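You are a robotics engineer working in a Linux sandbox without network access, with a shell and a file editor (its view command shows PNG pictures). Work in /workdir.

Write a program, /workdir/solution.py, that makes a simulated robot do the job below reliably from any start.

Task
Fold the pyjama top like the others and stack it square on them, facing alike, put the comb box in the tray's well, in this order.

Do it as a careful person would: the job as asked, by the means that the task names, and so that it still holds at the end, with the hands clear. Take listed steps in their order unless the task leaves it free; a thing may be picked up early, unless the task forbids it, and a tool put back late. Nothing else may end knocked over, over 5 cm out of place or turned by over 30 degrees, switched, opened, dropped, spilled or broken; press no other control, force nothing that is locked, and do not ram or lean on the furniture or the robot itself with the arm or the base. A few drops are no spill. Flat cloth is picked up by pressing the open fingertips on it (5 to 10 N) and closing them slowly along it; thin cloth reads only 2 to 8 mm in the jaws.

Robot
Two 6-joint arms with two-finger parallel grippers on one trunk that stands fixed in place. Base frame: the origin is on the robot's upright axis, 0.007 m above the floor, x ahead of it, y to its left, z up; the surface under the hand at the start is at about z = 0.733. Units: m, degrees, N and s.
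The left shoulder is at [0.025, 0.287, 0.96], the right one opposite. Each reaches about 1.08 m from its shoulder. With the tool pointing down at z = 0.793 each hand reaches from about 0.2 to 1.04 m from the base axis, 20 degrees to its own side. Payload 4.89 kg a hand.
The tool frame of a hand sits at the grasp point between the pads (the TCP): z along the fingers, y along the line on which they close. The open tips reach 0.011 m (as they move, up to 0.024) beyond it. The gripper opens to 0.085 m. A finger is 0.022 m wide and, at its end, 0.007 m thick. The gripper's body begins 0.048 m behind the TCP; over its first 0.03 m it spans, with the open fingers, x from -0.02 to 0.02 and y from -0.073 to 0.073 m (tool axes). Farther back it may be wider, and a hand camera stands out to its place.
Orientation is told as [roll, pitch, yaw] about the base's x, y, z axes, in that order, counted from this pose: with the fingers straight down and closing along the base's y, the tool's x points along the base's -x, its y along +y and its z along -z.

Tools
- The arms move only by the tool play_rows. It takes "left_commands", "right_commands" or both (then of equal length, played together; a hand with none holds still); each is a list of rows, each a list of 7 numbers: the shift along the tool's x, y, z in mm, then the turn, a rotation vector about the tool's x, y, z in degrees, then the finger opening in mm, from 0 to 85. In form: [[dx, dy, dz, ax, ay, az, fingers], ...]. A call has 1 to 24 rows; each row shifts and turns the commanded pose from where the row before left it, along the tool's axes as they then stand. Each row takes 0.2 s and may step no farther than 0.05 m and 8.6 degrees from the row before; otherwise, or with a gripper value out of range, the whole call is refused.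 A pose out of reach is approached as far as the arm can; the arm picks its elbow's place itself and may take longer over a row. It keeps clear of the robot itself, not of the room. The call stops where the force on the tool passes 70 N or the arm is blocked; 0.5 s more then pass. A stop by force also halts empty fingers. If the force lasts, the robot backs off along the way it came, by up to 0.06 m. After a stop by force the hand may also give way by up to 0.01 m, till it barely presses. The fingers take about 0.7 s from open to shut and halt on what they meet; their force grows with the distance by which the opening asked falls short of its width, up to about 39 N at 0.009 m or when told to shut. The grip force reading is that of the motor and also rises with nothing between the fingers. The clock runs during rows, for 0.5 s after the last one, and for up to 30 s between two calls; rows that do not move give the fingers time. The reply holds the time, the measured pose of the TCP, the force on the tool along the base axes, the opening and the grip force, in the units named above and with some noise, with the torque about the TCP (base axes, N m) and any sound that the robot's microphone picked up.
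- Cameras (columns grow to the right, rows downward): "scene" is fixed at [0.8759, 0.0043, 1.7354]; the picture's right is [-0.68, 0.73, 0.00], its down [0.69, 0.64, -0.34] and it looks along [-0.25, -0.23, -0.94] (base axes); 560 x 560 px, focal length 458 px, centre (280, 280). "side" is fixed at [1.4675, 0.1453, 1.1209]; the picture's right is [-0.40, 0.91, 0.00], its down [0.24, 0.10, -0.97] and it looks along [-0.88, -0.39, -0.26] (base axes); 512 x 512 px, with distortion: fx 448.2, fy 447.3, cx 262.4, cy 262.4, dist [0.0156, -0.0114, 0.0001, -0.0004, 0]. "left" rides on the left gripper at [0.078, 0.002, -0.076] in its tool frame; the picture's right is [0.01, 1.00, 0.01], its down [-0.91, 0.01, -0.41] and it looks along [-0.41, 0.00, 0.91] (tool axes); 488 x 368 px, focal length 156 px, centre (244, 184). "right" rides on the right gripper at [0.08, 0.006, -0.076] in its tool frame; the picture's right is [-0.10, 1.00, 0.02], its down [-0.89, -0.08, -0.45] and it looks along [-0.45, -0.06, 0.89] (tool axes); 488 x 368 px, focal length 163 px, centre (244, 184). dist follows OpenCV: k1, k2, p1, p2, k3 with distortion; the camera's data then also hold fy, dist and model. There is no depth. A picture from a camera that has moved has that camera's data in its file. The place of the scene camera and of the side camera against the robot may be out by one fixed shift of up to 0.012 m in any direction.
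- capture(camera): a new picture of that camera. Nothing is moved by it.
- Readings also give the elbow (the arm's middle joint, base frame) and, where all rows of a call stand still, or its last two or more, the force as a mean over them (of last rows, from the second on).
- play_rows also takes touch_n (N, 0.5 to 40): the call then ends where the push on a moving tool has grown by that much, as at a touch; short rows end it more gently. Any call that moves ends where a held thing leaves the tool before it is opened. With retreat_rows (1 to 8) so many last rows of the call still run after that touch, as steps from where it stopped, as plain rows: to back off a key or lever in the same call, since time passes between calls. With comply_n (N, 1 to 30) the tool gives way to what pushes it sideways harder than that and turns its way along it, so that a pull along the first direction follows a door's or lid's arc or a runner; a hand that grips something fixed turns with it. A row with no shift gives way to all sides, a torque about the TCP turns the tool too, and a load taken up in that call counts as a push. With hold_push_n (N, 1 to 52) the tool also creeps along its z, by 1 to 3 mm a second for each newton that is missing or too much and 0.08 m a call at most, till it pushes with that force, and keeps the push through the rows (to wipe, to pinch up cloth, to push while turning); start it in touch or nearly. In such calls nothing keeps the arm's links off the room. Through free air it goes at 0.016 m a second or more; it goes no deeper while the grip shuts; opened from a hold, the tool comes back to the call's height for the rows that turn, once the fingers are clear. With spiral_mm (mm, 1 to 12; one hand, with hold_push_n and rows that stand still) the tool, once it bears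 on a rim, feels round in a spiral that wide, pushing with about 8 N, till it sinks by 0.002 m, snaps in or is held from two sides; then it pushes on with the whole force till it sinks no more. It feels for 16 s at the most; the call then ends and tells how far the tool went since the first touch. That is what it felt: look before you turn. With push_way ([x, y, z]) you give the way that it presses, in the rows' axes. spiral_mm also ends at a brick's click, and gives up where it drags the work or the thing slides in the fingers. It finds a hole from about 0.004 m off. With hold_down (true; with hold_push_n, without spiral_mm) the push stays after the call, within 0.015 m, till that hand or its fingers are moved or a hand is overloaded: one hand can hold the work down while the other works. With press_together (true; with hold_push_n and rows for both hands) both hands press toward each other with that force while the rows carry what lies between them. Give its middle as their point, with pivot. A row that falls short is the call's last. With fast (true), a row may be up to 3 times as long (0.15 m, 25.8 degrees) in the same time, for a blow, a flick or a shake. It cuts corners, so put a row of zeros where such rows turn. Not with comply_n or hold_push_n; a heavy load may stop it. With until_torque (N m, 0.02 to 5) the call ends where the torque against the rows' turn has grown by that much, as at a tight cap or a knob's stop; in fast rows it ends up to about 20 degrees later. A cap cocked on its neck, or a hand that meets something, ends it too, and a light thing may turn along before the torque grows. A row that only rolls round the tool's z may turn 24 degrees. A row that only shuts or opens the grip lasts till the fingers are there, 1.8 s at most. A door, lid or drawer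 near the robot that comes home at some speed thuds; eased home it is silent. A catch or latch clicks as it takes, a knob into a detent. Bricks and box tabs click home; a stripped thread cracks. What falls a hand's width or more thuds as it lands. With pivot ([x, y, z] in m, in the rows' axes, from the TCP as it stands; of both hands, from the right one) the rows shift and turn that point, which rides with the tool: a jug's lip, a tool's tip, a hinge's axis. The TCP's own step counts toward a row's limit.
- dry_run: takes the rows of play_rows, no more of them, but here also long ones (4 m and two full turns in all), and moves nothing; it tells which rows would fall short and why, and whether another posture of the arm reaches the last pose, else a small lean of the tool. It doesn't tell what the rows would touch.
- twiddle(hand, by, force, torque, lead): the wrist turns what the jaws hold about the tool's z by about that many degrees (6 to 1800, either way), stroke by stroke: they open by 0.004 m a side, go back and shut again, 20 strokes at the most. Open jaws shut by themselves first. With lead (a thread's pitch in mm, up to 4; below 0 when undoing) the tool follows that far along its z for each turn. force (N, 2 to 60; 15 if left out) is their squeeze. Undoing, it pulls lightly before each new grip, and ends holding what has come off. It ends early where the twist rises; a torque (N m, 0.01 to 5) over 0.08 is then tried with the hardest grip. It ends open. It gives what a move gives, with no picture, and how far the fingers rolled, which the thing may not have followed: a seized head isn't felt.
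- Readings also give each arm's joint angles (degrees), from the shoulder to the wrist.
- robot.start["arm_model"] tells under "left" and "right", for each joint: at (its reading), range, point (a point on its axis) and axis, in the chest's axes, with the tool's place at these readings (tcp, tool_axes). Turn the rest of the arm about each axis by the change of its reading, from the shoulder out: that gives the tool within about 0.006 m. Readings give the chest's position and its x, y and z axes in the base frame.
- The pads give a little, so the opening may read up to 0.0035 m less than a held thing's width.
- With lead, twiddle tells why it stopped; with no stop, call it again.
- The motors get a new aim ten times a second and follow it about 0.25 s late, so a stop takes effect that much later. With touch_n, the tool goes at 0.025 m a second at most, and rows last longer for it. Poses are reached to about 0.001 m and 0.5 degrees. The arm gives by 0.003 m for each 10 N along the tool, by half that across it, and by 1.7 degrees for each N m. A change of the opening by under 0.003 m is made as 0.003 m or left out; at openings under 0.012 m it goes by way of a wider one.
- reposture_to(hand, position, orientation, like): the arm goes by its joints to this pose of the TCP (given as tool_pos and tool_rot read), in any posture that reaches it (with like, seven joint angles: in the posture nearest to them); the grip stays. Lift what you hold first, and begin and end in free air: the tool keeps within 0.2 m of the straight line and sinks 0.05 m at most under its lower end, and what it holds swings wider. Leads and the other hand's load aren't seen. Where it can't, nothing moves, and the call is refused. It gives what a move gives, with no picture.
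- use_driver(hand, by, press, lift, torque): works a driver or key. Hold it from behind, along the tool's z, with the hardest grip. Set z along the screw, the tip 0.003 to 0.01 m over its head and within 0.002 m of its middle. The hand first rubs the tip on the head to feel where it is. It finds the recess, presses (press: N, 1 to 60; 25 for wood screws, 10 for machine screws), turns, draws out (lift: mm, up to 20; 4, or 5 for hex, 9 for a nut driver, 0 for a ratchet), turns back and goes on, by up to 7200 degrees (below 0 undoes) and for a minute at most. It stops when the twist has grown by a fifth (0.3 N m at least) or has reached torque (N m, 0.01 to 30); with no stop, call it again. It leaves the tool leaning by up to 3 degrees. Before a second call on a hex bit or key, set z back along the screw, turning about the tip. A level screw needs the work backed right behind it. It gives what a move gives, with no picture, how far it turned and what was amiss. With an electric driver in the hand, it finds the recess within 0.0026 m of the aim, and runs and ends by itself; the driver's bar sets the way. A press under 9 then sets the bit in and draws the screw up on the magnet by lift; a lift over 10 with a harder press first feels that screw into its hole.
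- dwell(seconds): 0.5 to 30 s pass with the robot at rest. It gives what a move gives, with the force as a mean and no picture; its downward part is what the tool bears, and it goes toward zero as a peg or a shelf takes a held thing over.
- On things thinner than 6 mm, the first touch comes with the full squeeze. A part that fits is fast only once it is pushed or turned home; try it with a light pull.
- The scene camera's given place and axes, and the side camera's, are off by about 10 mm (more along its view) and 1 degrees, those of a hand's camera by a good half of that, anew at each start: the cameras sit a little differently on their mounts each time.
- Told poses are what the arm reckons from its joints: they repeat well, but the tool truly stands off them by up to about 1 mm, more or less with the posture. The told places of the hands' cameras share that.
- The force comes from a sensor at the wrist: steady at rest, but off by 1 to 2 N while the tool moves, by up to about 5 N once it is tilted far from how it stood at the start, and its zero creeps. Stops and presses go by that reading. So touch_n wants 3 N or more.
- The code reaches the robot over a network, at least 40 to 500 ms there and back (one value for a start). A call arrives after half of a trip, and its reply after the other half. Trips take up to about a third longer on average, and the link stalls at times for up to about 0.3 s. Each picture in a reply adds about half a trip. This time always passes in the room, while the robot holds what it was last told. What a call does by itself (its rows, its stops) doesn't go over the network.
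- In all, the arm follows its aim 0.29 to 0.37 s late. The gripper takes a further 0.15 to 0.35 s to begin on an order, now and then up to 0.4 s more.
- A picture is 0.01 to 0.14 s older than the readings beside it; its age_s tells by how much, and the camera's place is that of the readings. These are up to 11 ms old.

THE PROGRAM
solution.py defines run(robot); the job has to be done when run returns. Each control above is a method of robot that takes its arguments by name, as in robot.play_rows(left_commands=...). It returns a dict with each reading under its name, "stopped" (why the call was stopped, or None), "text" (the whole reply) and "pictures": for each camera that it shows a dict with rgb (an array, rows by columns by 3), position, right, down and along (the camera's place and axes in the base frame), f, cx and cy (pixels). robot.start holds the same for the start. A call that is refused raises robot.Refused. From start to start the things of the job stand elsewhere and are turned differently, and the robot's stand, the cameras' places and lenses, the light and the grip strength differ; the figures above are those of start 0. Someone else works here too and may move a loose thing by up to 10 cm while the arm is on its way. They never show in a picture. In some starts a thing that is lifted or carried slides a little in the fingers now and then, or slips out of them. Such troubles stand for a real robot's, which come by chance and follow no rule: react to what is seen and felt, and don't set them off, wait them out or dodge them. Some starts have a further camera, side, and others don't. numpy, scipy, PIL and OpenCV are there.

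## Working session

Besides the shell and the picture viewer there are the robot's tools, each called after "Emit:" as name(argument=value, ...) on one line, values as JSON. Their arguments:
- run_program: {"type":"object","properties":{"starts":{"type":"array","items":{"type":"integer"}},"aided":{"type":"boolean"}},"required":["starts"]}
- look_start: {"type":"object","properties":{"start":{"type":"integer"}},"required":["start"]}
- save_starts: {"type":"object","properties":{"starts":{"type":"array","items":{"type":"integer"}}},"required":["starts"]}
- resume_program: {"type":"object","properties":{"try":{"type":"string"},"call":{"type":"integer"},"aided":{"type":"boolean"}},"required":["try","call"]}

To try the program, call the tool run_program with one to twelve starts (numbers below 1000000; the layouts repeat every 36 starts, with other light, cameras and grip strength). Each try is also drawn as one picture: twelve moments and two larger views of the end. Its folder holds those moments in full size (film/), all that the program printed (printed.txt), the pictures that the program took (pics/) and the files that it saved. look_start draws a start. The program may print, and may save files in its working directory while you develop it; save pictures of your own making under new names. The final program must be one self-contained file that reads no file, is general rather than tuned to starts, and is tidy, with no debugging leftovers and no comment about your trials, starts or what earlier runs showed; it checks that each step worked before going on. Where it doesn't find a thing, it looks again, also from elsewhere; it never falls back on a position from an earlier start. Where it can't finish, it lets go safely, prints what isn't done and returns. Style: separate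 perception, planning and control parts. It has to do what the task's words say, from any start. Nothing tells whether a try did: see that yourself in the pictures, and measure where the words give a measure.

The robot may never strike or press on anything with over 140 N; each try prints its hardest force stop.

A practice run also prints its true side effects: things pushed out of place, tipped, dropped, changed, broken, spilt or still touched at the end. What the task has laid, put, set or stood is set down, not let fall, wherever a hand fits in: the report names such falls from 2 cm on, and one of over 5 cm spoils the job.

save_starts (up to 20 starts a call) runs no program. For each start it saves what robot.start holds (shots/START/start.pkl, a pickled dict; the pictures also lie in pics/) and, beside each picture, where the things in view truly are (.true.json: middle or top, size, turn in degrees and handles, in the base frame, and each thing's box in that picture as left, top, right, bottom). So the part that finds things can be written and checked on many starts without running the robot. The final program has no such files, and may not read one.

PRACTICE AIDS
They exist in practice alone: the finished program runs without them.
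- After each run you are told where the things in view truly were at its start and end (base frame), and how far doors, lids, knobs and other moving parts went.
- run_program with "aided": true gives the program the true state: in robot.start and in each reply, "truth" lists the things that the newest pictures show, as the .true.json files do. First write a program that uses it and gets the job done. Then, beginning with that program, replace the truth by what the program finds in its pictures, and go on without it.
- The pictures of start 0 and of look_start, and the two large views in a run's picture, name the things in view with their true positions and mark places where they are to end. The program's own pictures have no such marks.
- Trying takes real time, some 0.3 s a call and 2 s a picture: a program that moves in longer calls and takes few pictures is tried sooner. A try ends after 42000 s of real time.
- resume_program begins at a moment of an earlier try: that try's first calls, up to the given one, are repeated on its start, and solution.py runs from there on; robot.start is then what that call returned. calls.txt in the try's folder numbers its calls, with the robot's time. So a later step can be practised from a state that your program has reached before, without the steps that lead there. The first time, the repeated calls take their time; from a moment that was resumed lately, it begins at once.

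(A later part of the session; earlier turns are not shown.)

```bash
cd /workdir && cat src/00_head.py src/40_kin.py src/42_room.py src/44_spread.py
```

```text
"""Fold the pyjama top, stack it on the pile in the tray, and put the comb box in the tray's well."""
from dataclasses import dataclass, replace
from itertools import combinations, product

import cv2
import numpy as np
from scipy import ndimage, optimize
from scipy.spatial import cKDTree
from scipy.spatial.transform import Rotation

HANDS = ("left", "right")
UP = np.array([0.0, 0.0, 1.0])
FINGERTIP = 0.024  # how far the shut fingers reach beyond the TCP

# Rough sizes of the things, in metres; each is measured anew.
TABLE_SIZE, TABLE_HEIGHT = (0.8, 1.2), 0.74
RIM_HEIGHT, PILE_HEIGHT = 0.0195, 0.04
BOX_SIZE, BOX_HEIGHT = (0.11, 0.033), 0.018


# =====================================================================================
# Geometry
# =====================================================================================

def unit(v):
    v = np.asarray(v, float)
    return v / np.maximum(np.linalg.norm(v, axis=-1, keepdims=True), 1e-12)


def length(v):
    return np.linalg.norm(v, axis=-1)


def across(v):
    """A flat vector turned a quarter turn to the left."""
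    v = np.asarray(v, float)
    return np.stack([-v[..., 1], v[..., 0]], -1)


def heading(degrees):
    return np.stack([np.cos(np.radians(degrees)), np.sin(np.radians(degrees))], -1)


def bearing(v):
    return np.degrees(np.arctan2(v[..., 1], v[..., 0]))


def wrap(degrees):
    return (degrees + 180.0) % 360.0 - 180.0


def at(xy, z=0.0):
    """Flat points or vectors, given a height."""
    xy = np.asarray(xy, float)[..., :2]
    return np.concatenate([xy, np.broadcast_to(np.asarray(z, float)[..., None], xy.shape[:-1] + (1,))], -1)


def dotted(polygon, spacing):
    """Points along a closed polygon, no farther apart than this."""
    polygon = np.asarray(polygon, float)
    return np.vstack([np.linspace(a, b, int(np.ceil(length(b - a) / spacing)), endpoint=False)
                      for a, b in zip(polygon, np.roll(polygon, -1, axis=0))])


def turn_about(axis, degrees):
    return Rotation.from_rotvec(unit(axis) * np.radians(degrees)).as_matrix()


def tool_axes(pointing, closing):
    """The tool's axes, as columns, for fingers that point and close along these directions."""
    z = unit(pointing)
    y = unit(closing - z * (closing @ z))
    return np.column_stack([np.cross(y, z), y, z])


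@dataclass
class Frame:
    """Level axes: the first runs along the bearing, the second to the left of it."""
    origin: np.ndarray
    angle: float

    def place(self, local):
        return self.origin + np.asarray(local, float) @ heading(np.array([self.angle, self.angle + 90]))

    def local(self, places):
        return (np.asarray(places)[..., :2] - self.origin) @ heading(np.array([self.angle, self.angle + 90])).T


@dataclass
class Oblong:
    """A level rectangle: its middle, the bearing of its first side, its two sides, and its height."""
    centre: np.ndarray
    angle: float
    size: np.ndarray
    z: float = 0.0

    @classmethod
    def around(cls, places, z=0.0):
        """The smallest one round these places, its longer side first."""
        centre, size, angle = cv2.minAreaRect(1000 * np.asarray(places, np.float32))
        return cls(np.array(centre) / 1000, angle + 90 * (size[1] > size[0]), np.sort(size)[::-1] / 1000, z)

    @property
    def axes(self):
        return np.array([heading(self.angle), heading(self.angle + 90)])

    def local(self, places):
        return (np.asarray(places)[..., :2] - self.centre) @ self.axes.T

    def place(self, local):
        return self.centre + np.asarray(local, float) @ self.axes

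    def corners(self, margin=0.0):
        return self.place(np.array([(1, 1), (-1, 1), (-1, -1), (1, -1)]) * (self.size / 2 + margin))

    def outside(self, places):
        """The distance from the outline: negative inside it."""
        beyond = np.abs(self.local(places)) - self.size / 2
        return length(np.maximum(beyond, 0)) + np.minimum(beyond.max(-1), 0)


# =====================================================================================
# Planning: what the arms can reach
# =====================================================================================

@dataclass
class Aim:
    """Where a hand is to be; what is left out stays as it is. The opening is in mm."""
    pos: object = None
    axes: object = None
    opening: object = None

    @classmethod
    def tips_at(cls, point, axes, opening=None):
        """The aim that brings the lowest edge of the fingertips to this point."""
        return cls(np.asarray(point) - cls(np.zeros(3), axes).tips, axes, opening)

    @property
    def tips(self):
        return self.pos + FINGERTIP * self.axes[:, 2] - 0.011 * np.clip(5 * self.axes[2, 0], -1, 1) * self.axes[:, 0]

    def shifted(self, shift, opening=None):
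        return Aim(self.pos + shift, self.axes, opening)
class Reach:
    """What one arm can reach: a shoulder on an upright axis, two links in a plane, and an offset wrist."""

    ROLL_LIMIT = 168.0

    def __init__(self, model, chest):
        points, axes = np.array(model["point"]), np.array(model["axis"])
        normal = unit(axes[1])
        in_plane = lambda v: length(v - normal * (v @ normal))
        self.base = points[0] + chest
        self.upper, self.fore = in_plane(points[3] - points[1]), in_plane(points[4] - points[3])
        self.offset = (points[5] - points[0]) @ normal
        self.wrist = abs((points[6] - points[5]) @ axes[5])
        self.tool = abs((np.array(model["tcp"]) - points[5]) @ axes[6])

    def outward(self, point):
        """The flat direction in which the arm stretches when its wrist is over this point."""
        way = np.asarray(point)[..., :2] - self.base[:2]
        return heading(bearing(way) - np.degrees(np.arcsin(np.clip(self.offset / length(way), -1, 1))))

    def _wrist(self, pos, pointing):
        centre = pos - self.tool * pointing
        normal = at(across(self.outward(centre)))
        link = unit(np.cross(pointing, normal))
        return centre - self.wrist * link - self.offset * normal, link

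    def slack(self, pos, pointing):
        """How much farther the arm could stretch from this pose."""
        return self.upper + self.fore - length(self._wrist(pos, pointing)[0] - self.base)

    def roll(self, pos, axes):
        """The last joint's turn from its middle."""
        link = self._wrist(pos, axes[:, 2])[1]
        return np.degrees(np.arctan2(np.cross(link, axes[:, 0]) @ axes[:, 2], -link @ axes[:, 0]))

    def rolled(self, pos, pointing, roll):
        """The tool's axes for a pointing direction and a turn of the last joint."""
        x = turn_about(-pointing, roll) @ -self._wrist(pos, pointing)[1]
        return np.column_stack([x, np.cross(pointing, x), pointing])

    def leaning(self, pos, lean, roll=0.0):
        """The tool's axes with the fingers leaning outward from straight down."""
        pointing = at(self.outward(pos) * np.sin(np.radians(lean)), -np.cos(np.radians(lean)))
        return self.rolled(pos, pointing, roll)



    def yaw(self, aim):
        """The tool's yaw, were its outward lean taken away."""
        return self.roll(aim.pos, aim.axes) + bearing(self.outward(aim.pos))

    def holding(self, point, lean, yaw):
        """The aim that has the fingertips at this point."""
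        roll = np.clip(yaw - bearing(self.outward(point)), -self.ROLL_LIMIT, self.ROLL_LIMIT)
        return Aim.tips_at(point, self.leaning(point, lean, roll))

    def least_lean(self, point):
        """The least outward lean with which the fingertips get to this point with some stretch to spare."""
        leans = np.arange(0.0, 86.0)
        sine, cosine, tool = np.sin(np.radians(leans)), np.cos(np.radians(leans)), self.tool + FINGERTIP
        out, rise = (point[:2] - self.base[:2]) @ self.outward(point), point[2] - self.base[2]
        stretch = np.hypot(out - tool * sine - self.wrist * cosine, rise + tool * cosine - self.wrist * sine)
        return leans[np.argmax(np.minimum(self.upper + self.fore - stretch, 0.04))]

    def body(self, aim, opening=0.03):
        """The middles and radii of balls that fill the hand, its camera and the arm; the fingers come first."""
        half = opening / 2
        jaw = ((half, 0.013, 0.011), (half + 0.002, -0.008, 0.012), (half + 0.016, -0.035, 0.018), (0.046, -0.063, 0.022))
        hand = np.array([(0, side * y, z, radius) for y, z, radius in jaw for side in (1, -1)] +
                        [(0, 0, -0.075, 0.028), (0, 0, -0.115, 0.042), (0.078, 0, -0.088, 0.026), (0, 0, -0.17, 0.045),
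                         (0, 0, -0.22, 0.05), (0, 0, -0.26, 0.05)])
        wrist, link = self._wrist(aim.pos, aim.axes[:, 2])
        way, normal = unit(wrist - self.base), unit(np.cross(UP, wrist - self.base))
        far = min(length(wrist - self.base), self.upper + self.fore)
        foot = (far ** 2 + self.upper ** 2 - self.fore ** 2) / (2 * far)
        elbow = self.base + foot * way + np.sqrt(max(self.upper ** 2 - foot ** 2, 0)) * np.cross(way, normal)
        aside = self.offset * normal
        links = ((wrist + aside, wrist + aside + self.wrist * link, 0.05, 3), (wrist, wrist + aside, 0.05, 3),
                 (elbow, wrist, 0.048, 7), (elbow + 1.1 * aside, elbow, 0.065, 3), (self.base + aside, elbow + aside, 0.06, 6))
        arm = np.vstack([np.linspace([*a, radius], [*b, radius], count, endpoint=False) for a, b, radius, count in links])
        return np.vstack([aim.pos + hand[:, :3] @ aim.axes.T, arm[:, :3]]), np.r_[hand[:, 3], arm[:, 3]]


# =====================================================================================
# Planning: grips, and places to lay the cloth
# =====================================================================================

@dataclass
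class Hold:
    """Where one or two hands hold the cloth: side by side on a frame's second axis, over a level at height z."""
    frame: Frame
    width: float
    z: float
    height: float
    twists: dict

    @classmethod
    def of(cls, aims, reach, z):
        tips = np.array([aims[hand].tips for hand in HANDS if hand in aims])
        angle = wrap(bearing(tips[0] - tips[-1]) - 90) if len(tips) == 2 else 0.0
        return cls(Frame(tips.mean(0)[:2], angle), length(tips[0] - tips[-1]), z, tips.mean(0)[2] - z,
                   {hand: reach[hand].yaw(aim) - angle for hand, aim in aims.items()})

    @property
    def hands(self):
        return list(self.twists)

    def spot(self, hand):
        return np.array([0.0, self.width / 2 if hand == "left" else -self.width / 2])

    def tips(self, hand):
        return at(self.frame.place(self.spot(hand)), self.z + self.height)

    def yaw(self, hand):
        return self.twists[hand] + (self.frame.angle if self.width else 0.0)

    def toward(self, other, part):
        mix = lambda a, b: a + (b - a) * part
        return Hold(Frame(mix(self.frame.origin, other.frame.origin), mix(self.frame.angle, other.frame.angle)),
                    mix(self.width, other.width), mix(self.z, other.z), mix(self.height, other.height),
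                    {hand: mix(twist, other.twists[hand]) for hand, twist in self.twists.items()})


@dataclass
class Pinch:
    """An aim that has the open fingertips on the cloth's edge, and the direction from the outer finger to the inner."""
    aim: Aim
    inward: np.ndarray
    cost: float


@dataclass
class Drape:
    """How held cloth will lie in its hold's frame, and which spots are to be in reach then: (hand, spot, reach, weight)."""
    outline: np.ndarray
    next_grips: tuple = ()

    @property
    def depth(self):
        """How far the cloth reaches from the hands: away from the robot if positive."""
        return max(np.asarray(self.outline)[:, 0], key=abs)

    def turned_over(self):
        return Drape(np.multiply(self.outline, (-1, 1)),
                     [(hand, np.multiply(spot, (-1, 1)), *rest) for hand, spot, *rest in self.next_grips])


class Planner:
    """Chooses poses that the arms reach and that keep clear of the table, the tray and each other."""

    LOW_REACH, HIGH_REACH = 1.04, 1.068

    def __init__(self, reach, table, tray, box=None):
        self.reach, self.table, self.tray, self.box = reach, table, tray, box

    def things(self):
        return [thing for thing in (self.tray.rim, self.tray.pile, self.box) if thing]

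    def room(self, places):
        """How far these places are from the table's edges and from the things on it."""
        return np.min([-self.table.outside(places)] + [thing.outside(places) for thing in self.things()], axis=0)

    def distance(self, hand, places):
        return length(np.asarray(places)[..., :2] - self.reach[hand].base[:2])

    def clear(self, hand, aim, opening=0.03):
        """Whether the arm reaches this pose with no more than its fingertips on the table."""
        if self.reach[hand].slack(aim.pos, aim.axes[:, 2]) < 0.012:
            return False
        middles, radii = self.reach[hand].body(aim, opening)
        gaps = [np.hypot(np.maximum(thing.outside(middles), 0), np.maximum(middles[:, 2] - thing.z - 0.003, 0)) - radii
                for thing in self.things()]
        return min(np.min(gaps), np.min((middles[:, 2] - radii)[4:] - self.table.z)) > 0.003

    def gap(self, aims):
        """How much more room there is between the two arms than they need."""
        (one, r1), (other, r2) = (self.reach[hand].body(aims[hand]) for hand in HANDS)
        return np.min(length(one[:, None] - other) - r1[:, None] - r2) - 0.034

    def pinches(self, hand, grip, skew=90, opening=30):
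        """The best pinch at a grip, either way round, that closes at most skew degrees off the grip's direction."""
        reach, found = self.reach[hand], []
        stances = sorted(product(range(-skew, skew + 1, 15), range(-45, 46, 5)), key=lambda s: abs(s[0]) + 0.8 * abs(s[1]))
        for off, lean in stances if self.distance(hand, grip.place) < 1.07 else ():
            closing = heading(bearing(grip.outward) + off)
            pointing = at(across(closing) * np.sin(np.radians(lean)), -np.cos(np.radians(lean)))
            spot = at(grip.place - 0.01 * grip.outward, self.table.z)
            for sign in (1, -1):
                aim = Aim.tips_at(spot, tool_axes(pointing, sign * at(closing)), opening)
                roll = abs(reach.roll(aim.pos, aim.axes))
                if roll < reach.ROLL_LIMIT and self.clear(hand, aim, opening / 1000):
                    found.append(Pinch(aim, -closing * np.cos(np.radians(off)), (abs(off) + abs(lean) + 0.1 * roll) / 100))
            if found:
                break
        return sorted(found, key=lambda pinch: pinch.cost)

    def above(self, hand, aim, height=0.09):
        """The pose from which to come down on an aim: straight over it, or as little nearer as reach needs."""
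        reach = self.reach[hand]
        short = max(0.0, 0.012 - reach.slack(aim.pos + height * UP, aim.axes[:, 2]))
        return aim.shifted(at(-1.3 * short * reach.outward(aim.pos), height), aim.opening)

    def passable(self, legs):
        return (all(self.reach[hand].slack(aim.pos, aim.axes[:, 2]) > 0.005 for leg in legs for hand, aim in leg.items())
                and all(self.gap(leg) > 0 for leg in legs if len(leg) == 2))

    def route(self, holds, lean=0.0, step=0.044):
        """The legs that carry cloth through these holds. The hands lean outward by at least this, more when high."""
        dense = [holds[0]]
        for old, new in zip(holds, holds[1:]):
            far = max(length(new.tips(hand) - old.tips(hand)) for hand in old.hands)
            dense += [old.toward(new, part) for part in np.linspace(0, 1, 2 + int(far / step))[1:]]
        legs = [{} for _ in dense]
        for hand in holds[0].hands:
            reach, steps = self.reach[hand], np.arange(len(dense))
            leans = [max(reach.least_lean(hold.tips(hand)), min(50.0, lean + 110 * hold.height)) for hold in dense]
            leans = np.max(leans - 140 * step * np.abs(steps[:, None] - steps), axis=1)
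            for leg, hold, wanted in zip(legs, dense, leans):
                leg[hand] = reach.holding(hold.tips(hand), min(wanted, 40 + 300 * hold.height), hold.yaw(hand))
        return legs

    def lift(self, low, high):
        """The holds from a pinch up to where the cloth hangs clear, and the hands' lean. Up first, if the arms allow."""
        ways = [([low, replace(low.toward(high, early), height=0.2), replace(low.toward(high, late), height=0.42), high], lean)
                for (early, late), lean in product(((0, 0.4), (0.3, 0.8), (0.6, 1.0)), (0.0, 32.0))]
        return next((way for way in ways if self.passable(self.route(*way, 0.08))), ways[-1])

    def _places(self, hold, drape, angle):
        """The cheapest frames of one bearing in which to lay a drape, each with its cost and its run-up."""
        origins = Grid(self.table.centre, self.table.size, 0.012, self.table.angle).places().reshape(-1, 2)
        frame = Frame(origins[length(origins) < 1.12][:, None], angle)
        for hand in hold.hands:
            end = frame.place([hold.spot(hand)])[:, 0]
            frame = Frame(frame.origin[(self.room(end) > 0.03) & (self.distance(hand, end) < self.LOW_REACH)], angle)
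        runs = drape.depth + np.sign(drape.depth) * np.linspace(0.03, -0.12, 11)
        within = np.all([self.distance(hand, frame.place(hold.spot(hand) + np.outer(runs, (1, 0)))) < self.HIGH_REACH
                         for hand in hold.hands], axis=0)
        run = np.where(within.any(1), runs[within.argmax(1)], 0.0)
        cost = np.exp((0.012 - self.room(frame.place(dotted(drape.outline, 0.07)))).clip(None, 0.2) / 0.012).sum(1)
        cost += ((runs[0] - run) / 0.07) ** 2 + 0.3 * self.distance("left", frame.place([(drape.depth / 2, 0)]))[:, 0]
        cost += (angle / 50) ** 2 if hold.width else 0.0
        for hand, spot, reach, weight in drape.next_grips:
            cost += weight * np.logaddexp(0, (self.distance(hand, frame.place([spot]))[:, 0] - reach) / 0.03)
        return [(cost[i], Frame(frame.origin[i, 0], angle), run[i], drape.depth) for i in np.argsort(cost)[:12:5]]

    def lay(self, hold, drapes):
        """The cost of the best place to lay hanging cloth, the holds on the way down to it, and the hands' lean."""
        angles = range(-60, 41, 5) if hold.width else range(-150, -19, 10)
        places = [place for drape, angle in product(drapes, angles) for place in self._places(hold, drape, angle)]
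        for (cost, frame, run, depth), lean in product(sorted(places, key=lambda place: place[0])[:30], (0.0, 32.0)):
            path = ((abs(run), abs(depth) + 0.04), (abs(run) - 0.05, abs(depth) - 0.03), (0.13, 0.11), (0.02, 0.035), (0, 0.015))
            way = [replace(hold, frame=Frame(frame.place((np.sign(depth) * ahead, 0.0)), frame.angle), height=height)
                   for ahead, height in path]
            if self.passable(self.route(way, lean, 0.06)):
                return cost, way, lean
        return np.inf, [], 0.0

    def viewpoint(self, hand, place, distance, roll=0.0):
        """The aim that has a hand's camera look down on a place from this far, as steeply as reach allows."""
        reach, target = self.reach[hand], at(place, self.table.z)
        for lean in range(-10, 60, 5):
            axes = reach.leaning(target, lean, roll)
            aim = Aim(target - axes @ (0.078 - 0.17 * distance, 0, distance - 0.076), axes, 85)
            if reach.slack(aim.pos, axes[:, 2]) > 0.02:
                break
        return aim

    def rest(self, hand):
        """A pose out of the way, on the hand's own side."""
        reach = self.reach[hand]
        point = at(reach.base[:2] + (0.55, 0.0), self.table.z + 0.28)
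        return Aim(point, reach.leaning(point, 10))


# =====================================================================================
# Planning: from a heap to a flat top, face down
# =====================================================================================

@dataclass
class Hanging:
    """One go at spreading the top: pinch it, let it hang with the hands twisted thus, lay it out as one of the drapes."""
    name: str
    pinches: dict
    drapes: list = None
    twists: dict = None

    def drapes_for(self, width):
        """How the top may lie; where that is unknown, guesses from how far apart the hands come."""
        depth = 0.28 if width > 0.38 else 0.36
        guess = Drape([(0, width / 2), (depth / 2, 0.19), (depth, 0.13), (depth, -0.13), (depth / 2, -0.19), (0, -width / 2)],
                      [("right", (0.25, -0.05), 0.98, 0.5), ("right", (0, -width / 2), 0.95, 0.5)])
        return self.drapes or [guess, guess.turned_over()]


class Spreader:
    """Chooses where to take the top next. Laid down by its shoulders it lies smooth; other holds bring those to light."""

    ROPE = Drape([(0, 0), (0.25, 0.1), (0.4, 0.08), (0.45, 0), (0.4, -0.08), (0.25, -0.1)],
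                 [("right", (0.43, 0), 0.85, 1.0), ("left", (0, 0), 0.87, 1.0)])
    LEGIBLE = 0.36

    def __init__(self, planner):
        self.planner = planner
        self.tried = []

    def rope(self, shape):
        """Hang the top from one of its tips."""
        tips = shape.tips()
        first = self.tried.count("rope") // 2 % max(len(tips), 1)
        for hand, tip in product(HANDS, tips[first:] + tips[:first]):
            if self.planner.room(tip.place) > 0.01 and (pinches := self.planner.pinches(hand, tip)):
                return Hanging("rope", {hand: pinches[0]}, [self.ROPE])
        return None

    def _two_hands(self, name, shape, left, right, drapes=None):
        """The hanging from two grips, with the fingers' pads turned into the plane of the cloth; None if out of reach."""
        frame = Frame((left.place + right.place) / 2, wrap(bearing(left.place - right.place) - 90))
        if abs(frame.angle) > 105:
            return None
        clothward = frame.angle + (0 if frame.local(shape.centre)[0] > 0 else 180)
        choices = []
        for pair in product(self.planner.pinches("left", left), self.planner.pinches("right", right)):
            aims = {hand: pinch.aim for hand, pinch in zip(HANDS, pair)}
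            if self.planner.passable([aims, {hand: self.planner.above(hand, aim) for hand, aim in aims.items()}]):
                twists = {hand: self.planner.reach[hand].yaw(pinch.aim) - frame.angle
                          + wrap(clothward - bearing(pinch.inward)) * (length(pinch.inward) > 0.6)
                          for hand, pinch in zip(HANDS, pair)}
                cost = abs(twists["left"]) + abs(twists["right"] - 60) + 0.1 * twists["left"]
                choices.append((cost, Hanging(name, dict(zip(HANDS, pair)), drapes, twists)))
        return min(choices, key=lambda choice: choice[0], default=(0, None))[1]

    def by_tips(self, shape):
        """Take two sharp tips that lie far apart, but not the same sort of pair time after time."""
        worth = lambda a, b: length(a.place - b.place) + min(a.sharpness, b.sharpness, 80) / 800
        pairs = sorted(combinations(shape.tips(), 2), key=lambda pair: -worth(*pair))
        longest = length(pairs[0][0].place - pairs[0][1].place) if pairs else 0.0
        if self.tried[-1:] == ["tips"]:
            pairs = [pair for pair in pairs if length(pair[0].place - pair[1].place) < 0.85 * longest]
        for pair in pairs:
            for left, right in (pair, pair[::-1]):
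                if length(left.place - right.place) > 0.22 and (hanging := self._two_hands("tips", shape, left, right)):
                    return hanging
        return None

    @staticmethod
    def _drape(name, spots):
        """How the top lies beyond the hands that hold it at these spots of its pattern."""
        frame = Frame((spots[0] + spots[1]) / 2, bearing(spots[0] - spots[1]) - 90)
        laid = lambda spot: frame.local(spot) * (np.sign(frame.local(Pattern.MIDDLE)[0]), 1) - (0.02, 0)
        pair = lambda spot: sorted((laid(spot * (1, side)) for side in (1, -1)), key=lambda place: -place[1])
        if name == "shoulders":
            wanted = [("left", place, 0.96, 0.5) for spot in (Pattern.WAIST, Pattern.SLEEVE) for place in pair(spot)]
        else:
            wanted = [(hand, place, 0.98, 0.7) for hand, place in zip(HANDS, pair(Pattern.SHOULDER if name == "hem" else Pattern.HEM))]
        return Drape(cv2.convexHull(laid(Pattern.OUTLINE).astype(np.float32))[:, 0], wanted)

    def by_spots(self, lie, face_up, name, spots):
        """The hanging from two spots of the pattern, and the cost of laying it down."""
        grips = [lie.shoulder(spot) if name == "shoulders" else lie.corner(spot) for spot in spots]
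        if not all(grips) or length(grips[0].place - grips[1].place) < 0.17:
            return None, np.inf
        drape = self._drape(name, spots)
        drapes = [drape, drape.turned_over()]
        if name == "shoulders":
            drapes = [drapes[face_up == bool(spots[0][1] < 0)]]
        hanging = self._two_hands(name, lie.shape, *grips, drapes)
        if not hanging:
            return None, np.inf
        hold = Hold(lie.frame, length(spots[0] - spots[1]) - 0.02, self.planner.table.z, 0.0, hanging.twists)
        return hanging, self.planner.lay(hold, drapes)[0]

    def by_pattern(self, lie, face_up):
        """Take the two known spots that lead soonest to a top laid face down by its shoulders."""
        choices = []
        for side in (1, -1):
            hem, sleeve, shoulder = (spot * (1, side) for spot in (Pattern.HEM, Pattern.SLEEVE, Pattern.SHOULDER))
            holds = [("hem", 1.4, (hem, hem * (1, -1))), ("sleeves", 2.4, (sleeve, sleeve * (1, -1))),
                     ("side", 2.6, (sleeve, hem)), ("side", 2.6, (hem, sleeve))]
            for name, goes, spots in holds + [("shoulders", 0.0, (shoulder, shoulder * (1, -1)))] * (face_up is not None):
                hanging, cost = self.by_spots(lie, face_up, name, spots)
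                DBG(name, side, goes, cost)
                choices.append((goes + 0.6 * np.log1p(cost) + 0.6 * self.tried[-3:].count(name), hanging))
        cost, hanging = min(choices, key=lambda choice: choice[0])
        return hanging if np.isfinite(cost) else None

    def choose(self, lie, face_up):
        hanging = self.by_pattern(lie, face_up) if lie.score > self.LEGIBLE else None
        if not hanging and lie.shape.area > 0.038 and self.tried[-3:] != ["tips"] * 3:
            hanging = self.by_tips(lie.shape)
        hanging = hanging or self.rope(lie.shape)
        self.tried.append(hanging.name if hanging else "nothing")
        return hanging
```

```bash
cd /workdir && cat src/10_view.py src/14_things.py src/20_cloth.py
```

```text
# =====================================================================================
# Perception: pictures and maps
# =====================================================================================

class Grid:
    """A map seen from above. Its columns run along the given bearing."""

    def __init__(self, centre, size, step, angle=0.0):
        self.step = step
        self.axes = np.array([heading(angle), heading(angle + 90)])
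        self.columns, self.rows = (np.broadcast_to(size, 2) / step).astype(int)
        self.origin = np.asarray(centre, float)[:2] - step * (np.array([self.columns, self.rows]) - 1) / 2 @ self.axes

    def place(self, cells):
        return self.origin + self.step * np.asarray(cells, float) @ self.axes

    def cell(self, places):
        return (np.asarray(places, float)[..., :2] - self.origin) @ self.axes.T / self.step

    def places(self):
        return self.place(np.stack(np.meshgrid(np.arange(self.columns), np.arange(self.rows)), -1))

    def sample(self, image, places):
        cells = self.cell(places)
        return ndimage.map_coordinates(image, [cells[..., 1], cells[..., 0]], order=1, mode="nearest", output=float)

    def redraw(self, image, other):
        """An image of this map, as the other map would show it."""
        matrix = np.column_stack([self.axes @ other.axes.T * other.step / self.step, self.cell(other.origin)])
        return cv2.warpAffine(image.astype(np.float32, copy=False), matrix, (other.columns, other.rows),
                              flags=cv2.INTER_LINEAR | cv2.WARP_INVERSE_MAP)

    def paint(self, polygon):
        mask = np.zeros((self.rows, self.columns), np.uint8)
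        return cv2.fillPoly(mask, [np.round(16 * self.cell(polygon)).astype(np.int32)], 1, shift=4) > 0


class View:
    """A picture, the place of the camera that took it, and the part of it that the gripper leaves free."""

    def __init__(self, picture):
        self.rgb = np.asarray(picture["rgb"], np.float32)
        self.focal, self.middle = picture["f"], np.array([picture["cx"], picture["cy"]]) - 0.5
        axes = np.column_stack([picture[key] for key in ("right", "down", "along")])
        self.told = np.array(picture["position"], float), Rotation.from_matrix(axes).as_matrix()
        self.pos, self.axes = self.told
        self.free = np.ones(self.rgb.shape[:2], np.uint8)
        self.wood, self.contrast = None, None

    def correct(self, error):
        """Allow for the camera's error on its mount: a shift and a rotation vector, in its own axes."""
        pos, axes = self.told
        self.pos, self.axes = pos + axes @ error[:3], axes @ Rotation.from_rotvec(error[3:]).as_matrix()
        return self

    def hide(self, points):
        hull = cv2.convexHull(np.clip(self.project(points), -3000, 3000).astype(np.int32))
        cv2.fillConvexPoly(self.free, hull, 0)

    def hide_fingers(self, pos, axes, width):
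        inner, tip = width / 2 - 0.003, 0.028 - width / 7
        finger = [(0.014, inner + y, z) for y in (0, 0.014) for z in (tip, tip - 0.045)]
        links = [(0.02, inner + 0.003, tip - 0.04), (0.02, inner + 0.033, tip - 0.04), (0.024, 0.082, -0.055),
                 (0.024, 0.082, -0.07), (0.024, 0.01, -0.07)]
        for part, side in product((finger, links), (1, -1)):
            self.hide(pos + np.array([(s * x, side * y, z) for x, y, z in part for s in (1, -1)]) @ axes.T)
        self.hide(pos + np.array(list(product((-0.035, 0.035), (-0.045, 0.045), (-0.05, -0.07)))) @ axes.T)

    def project(self, points):
        local = (points - self.pos) @ self.axes
        return self.middle + self.focal * local[..., :2] / np.maximum(local[..., 2:], 1e-3)

    def rays(self, pixels):
        return at((pixels - self.middle) / self.focal, 1.0) @ self.axes.T

    def cast(self, pixels, z):
        """Where these pixels lie on a level plane."""
        rays = self.rays(pixels)
        return self.pos[:2] + rays[..., :2] * ((z - self.pos[2]) / np.minimum(rays[..., 2], -1e-3))[..., None]

    def plan(self, grid, z):
        """The picture as a map of a level plane, and the mask of what it shows of that plane."""
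        pixels = np.clip(self.project(at(grid.places(), z)), -9, 9999).astype(np.float32)
        return (cv2.remap(self.rgb, pixels, None, cv2.INTER_CUBIC, borderMode=cv2.BORDER_REPLICATE).clip(1, 255),
                cv2.remap(self.free, pixels, None, cv2.INTER_NEAREST) > 0)

    def learn_colours(self, table):
        """Note the table's colour in this picture, and how much bluer the cloth is."""
        rgb, seen = self.plan(Grid(table.centre, table.size - 0.03, 0.006, table.angle), table.z)
        self.wood = wood(rgb, seen)
        bluer = blueness(rgb) - blueness(self.wood)
        cloth = seen & (bluer > 0.17) & (rgb[..., 0] < 0.65 * self.wood[0]) & (rgb[..., 1] > 0.35 * self.wood[1])
        self.contrast = np.median(bluer[cloth]) if cloth.sum() > 60 else 0.4
        return self

    def clothness(self, rgb):
        """About 0 for wood and 1 for cloth."""
        return (blueness(rgb) - blueness(self.wood)) / self.contrast * (rgb[..., 0] < 0.9 * self.wood[0])


def blur(image, sigma):
    return cv2.GaussianBlur(image.astype(np.float32), (0, 0), sigma)


def grow(mask, cells):
    """A mask widened by so many cells, or narrowed if that is negative."""
    size = 2 * int(round(abs(cells))) + 1
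    disc = cv2.getStructuringElement(cv2.MORPH_ELLIPSE, (size, size))
    return (cv2.dilate if cells > 0 else cv2.erode)(mask.astype(np.uint8), disc) > 0


def pieces(mask):
    """The connected parts of a mask, the largest first."""
    count, labels, stats, _ = cv2.connectedComponentsWithStats(mask.astype(np.uint8), connectivity=4)
    return [labels == 1 + i for i in np.argsort(-stats[1:, cv2.CC_STAT_AREA])[:8]]


def blueness(rgb):
    return (rgb[..., 2] - rgb[..., 0]) / (rgb[..., 2] + rgb[..., 0] + 20.0)


def wood(rgb, seen):
    """The table's colour in a map: the bright, warm colour that fills much of it."""
    warm = rgb[seen & (blueness(rgb) < -0.03)]
    if len(warm) < 100:
        return np.full(3, 255.0)
    return np.median(warm[warm.sum(-1) >= 0.75 * np.percentile(warm.sum(-1), 85)], axis=0)


def blend(views, grid, z, measure):
    """The mean of a measure of the views' maps, in which near views count most, and the mask of what any shows."""
    total, weight = 0.0, 1e-9
    for view in views:
        value, seen = measure(view, *view.plan(grid, z))
        trust = seen * ((view.pos[2] - z) / length(at(grid.places(), z) - view.pos) ** 3) ** 2
        total, weight = total + trust * value, weight + trust
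    return total / weight, weight > 1e-8


# =====================================================================================
# Perception: tray, pile and comb box
# =====================================================================================

@dataclass
class Tray:
    """The rim's bearing points away from the well, and the pile's toward its collar."""
    rim: Oblong
    well: Oblong
    pile: Oblong = None
    clarity: float = 0.0


def _ridges(view, rgb, seen):
    light = np.log(rgb.sum(-1))
    return (blur(light, 1.2) - blur(light, 3.0)).clip(-0.06, 0.06), grow(seen & (view.clothness(rgb) < 0.6), -5)


def fit_tray(views, middle, z):
    """The tray round a pile: the tops of its rim and of its divider are five thin, bright lines."""
    grid = Grid(middle, 0.58, 0.001)
    ridges = blend(views, grid, z + RIM_HEIGHT, _ridges)[0].astype(np.float32)

    def line_pair(profile, low, high, gaps):
        return max((np.max(score := profile[low:high] + profile[low + gap:high + gap]), low + np.argmax(score), gap)
                   for gap in gaps)

    def fit(angle):
        turned = Grid(middle, (0.52, 0.38), 0.001, angle)
        image = grid.redraw(ridges, turned)
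        lengthwise, crosswise = image[95:285].mean(0), image[:, 70:380].mean(1)
        ends, near, depth = line_pair(lengthwise, 20, 100, range(62, 80))
        sides, right, width = line_pair(crosswise, 40, 115, range(200, 256))
        far = near + 315 + np.argmax(lengthwise[near + 315:near + 372])
        oblong = lambda span, wall: Oblong(turned.place([near + span / 2, right + width / 2]), angle,
                                           np.array([span, width]) / 1000 + wall, z + RIM_HEIGHT)
        return Tray(oblong(far - near, 0.005), oblong(depth, -0.005), clarity=(ends + sides + lengthwise[far]) / 5)

    best = lambda angles: max(map(fit, angles), key=lambda tray: tray.clarity)
    return best(best(np.arange(-180, 180, 1.5)).rim.angle + np.arange(-1.5, 1.6, 0.25))


def cloth_map(views, grid, z):
    """Where the views show cloth on a level plane, and what they show of that plane at all."""
    share, seen = blend(views, grid, z, lambda view, rgb, seen: (view.clothness(rgb).clip(-0.1, 1.0), seen))
    return blur(share, 0.0015 / grid.step) > 0.45, seen


def _bands(view, rgb, seen):
    """How much brighter each spot of cloth is than the cloth round it."""
    cloth = grow(seen & (view.clothness(rgb) > 0.6), -2)
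    mean = lambda sigma: blur(np.log(rgb.sum(-1)) * cloth, sigma) / (blur(cloth, sigma) + 1e-6)
    return mean(3) - mean(9), cloth


def measure_pile(views, tray, z):
    """The pile's outline, with its bearing toward the edge that has the collar's dark band in its middle."""
    grid = Grid(tray.rim.centre, tray.rim.size + 0.02, 0.001, tray.rim.angle)
    blobs = pieces(grow(grow(cloth_map(views, grid, z)[0], -8), 8))
    if not blobs:
        return None
    local = tray.rim.local(grid.places()[blobs[0]])
    low, high = np.percentile(local, [0.2, 99.8], axis=0)
    pile = Oblong(tray.rim.place((low + high) / 2), tray.rim.angle, high - low, z)
    shade = blend(views, grid, z, _bands)[0]
    arc = heading(np.linspace(110, 250, 25))

    def collar(end):
        return max(-grid.sample(shade, pile.place(end * (arc * (depth, 0.05) + (pile.size[0] / 2, 0)))).mean()
                   for depth in np.arange(0.035, 0.07, 0.003))

    DBG(collar=np.round([collar(1), collar(-1)], 3))
    return pile if collar(1) >= collar(-1) else replace(pile, angle=pile.angle + 180)


def find_tray(views, table):
    """The tray, as what lies round one of the patches of cloth."""
    grid = Grid(table.centre, table.size, 0.004, table.angle)
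    blobs = pieces(grow(cloth_map(views, grid, table.z + PILE_HEIGHT)[0], -12))
    trays = [fit_tray(views, grid.places()[blob].mean(0), table.z) for blob in blobs[:3]]
    DBG(clarity=[round(float(t.clarity), 4) for t in trays])
    tray = max(trays, key=lambda tray: tray.clarity, default=None)
    if tray is None or tray.clarity < 0.008:
        return None
    tray.pile = measure_pile(views, tray, table.z + PILE_HEIGHT)
    return tray if tray.pile else None


def _pallor(view, rgb, seen):
    """How much more blue light a spot has than the wood, unless it is blue cloth."""
    return np.where(rgb[..., 0] > 0.85 * view.wood[0], (rgb[..., 2] - view.wood[2]) / view.wood.mean(), 0.0), seen


def find_box(views, grid, z, allowed):
    """The comb box's top: a pale oblong of about its size, in the allowed part of the map."""
    pallor, seen = blend(views, grid, z + BOX_HEIGHT, _pallor)
    pallor = blur(pallor * (seen & allowed), 0.001 / grid.step)
    broad = blur(pallor, 0.008 / grid.step)
    for _ in range(4):
        peak = np.unravel_index(np.argmax(broad), broad.shape)
        if broad[peak] < 0.1:
            break
        labels = ndimage.label(grow(grow(pallor > 0.55 * broad[peak], 0.003 / grid.step), -0.003 / grid.step))[0]
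        blob = ndimage.binary_fill_holes(labels == max(labels[peak], 1))
        places = grid.places()[blob]
        spread, axes = np.linalg.eigh(np.cov(places.T))
        box = Oblong(places.mean(0), bearing(axes[:, 1]), np.sqrt(12 * spread[::-1]), z + BOX_HEIGHT)
        if np.all(np.abs(box.size - BOX_SIZE) < (0.022, 0.012)):
            return box
        broad[grow(blob, 0.02 / grid.step)] = 0
    return None


# =====================================================================================
# Perception: the pyjama top
# =====================================================================================

@dataclass
class Grip:
    """A spot on the cloth's outline, and the direction in which it points away from the cloth."""
    place: np.ndarray
    outward: np.ndarray
    sharpness: float = 0.0


class Shape:
    """The outline of the top as it lies."""

    def __init__(self, grid, mask):
        self.grid, self.mask = grid, mask
        self.places = grid.places()[mask]
        self.centre, self.area = self.places.mean(0), mask.sum() * grid.step ** 2
        self.depth = grid.step * (ndimage.distance_transform_edt(mask) - ndimage.distance_transform_edt(~mask)
                                  - mask + 0.5)
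        contour = max(cv2.findContours(mask.astype(np.uint8), cv2.RETR_EXTERNAL, cv2.CHAIN_APPROX_NONE)[0], key=len)
        self.outline = grid.place(ndimage.gaussian_filter1d(contour[:, 0].astype(float), 1.0, axis=0, mode="wrap"))
        self.slope = -unit(np.stack(np.gradient(blur(self.depth, 3))[::-1], -1)) @ grid.axes
        self.normals = self.slope[contour[:, 0, 1], contour[:, 0, 0]]

    def grip(self, place, sharpness=0.0):
        return Grip(place, unit(place - self.places[length(self.places - place) < 0.035].mean(0)), sharpness)

    def extreme(self, way, near=None, within=0.04):
        """The spot that lies farthest in a direction, perhaps only of those near a place."""
        outline = self.outline
        if near is not None:
            outline = outline[length(outline - near) < within + length(outline - near).min()]
        return self.grip(outline[np.argmax(outline @ way)])

    def tips(self):
        """The spots that stick out, the sharpest first: sharp is what leads in a wide range of directions."""
        leaders = self.outline[np.argmax(self.outline @ heading(np.arange(0, 360, 2)).T, axis=0)]
        tips = []
        while len(leaders):
            close = length(leaders[:, None] - leaders) < 0.014
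            group = close[np.argmax(close.sum(1))]
            tips.append(self.grip(np.median(leaders[group], axis=0), 2.0 * group.sum()))
            leaders = leaders[~group]
        return [tip for tip in tips if tip.sharpness >= 16]


def find_top(views, table, tray):
    """The largest patch of cloth that is not the pile, and whether the views show all of it."""
    grid = Grid(table.centre, table.size - 0.008, 0.002, table.angle)
    cloth, seen = cloth_map(views, grid, table.z + 0.003)
    for view in views:
        shadow = view.cast(view.project(at(tray.rim.corners(-0.012), table.z + 0.035)), table.z)
        outline = cv2.convexHull(np.vstack([shadow, tray.rim.corners()]).astype(np.float32))[:, 0]
        cloth &= ~grid.paint(outline)
    blobs = pieces(grow(grow(cloth, -2), 2))
    if not blobs or blobs[0].sum() * grid.step ** 2 < 0.008:
        return None, False
    mask = ndimage.binary_fill_holes(pieces(cloth & grow(blobs[0], 3))[0])
    return Shape(grid, mask), not (grow(mask, 3) & ~seen).any()


class Pattern:
    """The cut of a flat top: x runs from the middle of the hem to the collar, y to the left."""

    HEM, ARMPIT, CUFF, SLEEVE, SHOULDER, NECK = HALF = np.array(
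        [(0.0, 0.140), (0.225, 0.144), (0.215, 0.183), (0.290, 0.213), (0.338, 0.122), (0.382, 0.048)])
    OUTLINE = np.vstack([HALF, [(0.375, 0.0)], HALF[::-1] * (1, -1)])
    MIDDLE, WAIST = np.array([(0.19, 0.0), (0.075, 0.141)])

    def __init__(self):
        self.grid = Grid(self.MIDDLE, 1.0, 0.002)
        self.shape = Shape(self.grid, self.grid.paint(self.OUTLINE))

    def scores(self, shape, poses, tolerance):
        """For poses (x, y, bearing): the length of outline that the shape shares with the pattern, less what spills."""
        places, normals = shape.outline[::4], shape.normals[::4]
        axes = heading(poses[:, 2:] + (0, 90))
        local = np.einsum("pnj,pij->pni", places - poses[:, None, :2], axes)
        columns, rows = np.moveaxis(np.round(self.grid.cell(local)).astype(int).clip(0, self.grid.rows - 1), -1, 0)
        depth = self.shape.depth[rows, columns]
        alike = np.einsum("pni,pij,nj->pn", self.shape.slope[rows, columns], axes, normals).clip(0) ** 8
        return 0.009 * (alike / (1 + (depth / tolerance) ** 2) - 0.6 * (-depth / 0.04 - 0.3).clip(0, 1)).sum(1)

    def fits(self, shape):
        """The ways in which the pattern can lie on the shape, the best first."""
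        poses = np.array([(*(tip.place - Frame(0, angle).place(corner * (1, side))), angle)
                          for tip, side in product(shape.tips(), (1, -1))
                          for corner, points in ((self.HEM, 135), (self.SLEEVE, 75), (self.NECK, 15))
                          for angle in bearing(tip.outward) - side * points + np.arange(-48, 49, 4)])
        fits, nudges = [], np.array(list(product((0, -1, 1), repeat=3))) * (1, 1, 250)
        poses = poses[np.argsort(-self.scores(shape, poses, 0.015))]
        while len(fits) < 6 and len(poses):
            pose = poses[0]
            for step in (0.012, 0.008, 0.008, 0.004, 0.004, 0.004, 0.002, 0.002):
                scores = self.scores(shape, pose + step * nudges, 0.01)
                pose = pose + step * nudges[np.argmax(scores)]
            fits.append(Lie(shape, Frame(pose[:2], wrap(pose[2])), scores.max()))
            poses = poses[1:][(length(poses[1:, :2] - pose[:2]) > 0.06) | (np.abs(wrap(poses[1:, 2] - pose[2])) > 22)]
        return sorted(fits, key=lambda lie: -lie.score)


@dataclass
class Lie:
    """One reading of how the top lies: the frame of its pattern, and the length of outline that agrees with it."""
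    shape: Shape
    frame: Frame
    score: float

    def corner(self, spot):
        """The grip at a corner of the pattern, if one shows near where it should be."""
        place = self.frame.place(spot)
        way = unit(place - self.frame.place(Pattern.MIDDLE))
        tips = [tip for tip in self.shape.tips() if tip.sharpness > 50 and length(tip.place - place) < 0.075]
        if tips:
            return min(tips, key=lambda tip: length(tip.place - place))
        grip = self.shape.extreme(way, place, 0.03)
        return grip if length(grip.place - place) < 0.04 else None

    def shoulder(self, spot):
        """The grip at a shoulder of the pattern, if the cloth's edge runs there."""
        edge = self.edge(spot - (0.07, 0), (1, 0))
        return Grip(self.frame.place(edge), heading(self.frame.angle + 15 * np.sign(spot[1]))) if abs(edge[0] - spot[0]) < 0.035 else None

    def edge(self, start, way):
        """Where a line from a spot of the pattern, in one of its directions, leaves the cloth; in the pattern's frame."""
        line = np.asarray(start) + np.outer(np.arange(0, 0.3, 0.001), unit(way))
        return line[np.argmax(self.shape.grid.sample(self.shape.depth, self.frame.place(line)) < 0)]

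    def centred(self):
        """This lie, with its axis through the middles of the waist and the neck, and its origin on the hem."""
        horns = [self.shape.extreme(heading(self.frame.angle + 15 * side), self.frame.place(Pattern.NECK * (1, side)), 0.025)
                 for side in (1, -1)]
        waist = self.frame.place(np.mean([self.edge((x, 0.0), (0, side)) for x in (0.06, 0.1) for side in (1, -1)], axis=0))
        lie = replace(self, frame=Frame(waist, bearing((horns[0].place + horns[1].place) / 2 - waist)))
        return replace(lie, frame=Frame(lie.frame.place(lie.edge((0.0, 0.0), (-1, 0))), lie.frame.angle))

    def collar(self):
        """The middle of the collar's edge, unless that end is turned over."""
        spot = self.edge((0.25, 0.0), (1, 0))
        return spot if spot[0] > 0.34 else None


def neckline(views, lie, z):
    """How clearly the front's deep, round neckline shows below the collar's edge."""
    grid = Grid(lie.frame.place(lie.collar()), 0.26, 0.001, lie.frame.angle)
    shade = blend(views, grid, z + 0.004, _bands)[0]
    arc = heading(np.linspace(115, 245, 27))
    marks = [-grid.sample(shade, lie.frame.place(lie.collar() + arc * (depth, width) + (0, aside)))
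             for depth, width, aside in product(np.arange(0.038, 0.066, 0.003), (0.044, 0.05, 0.056), np.arange(-0.024, 0.025, 0.003))]
    return np.max(np.percentile(marks, 30, axis=1))
```

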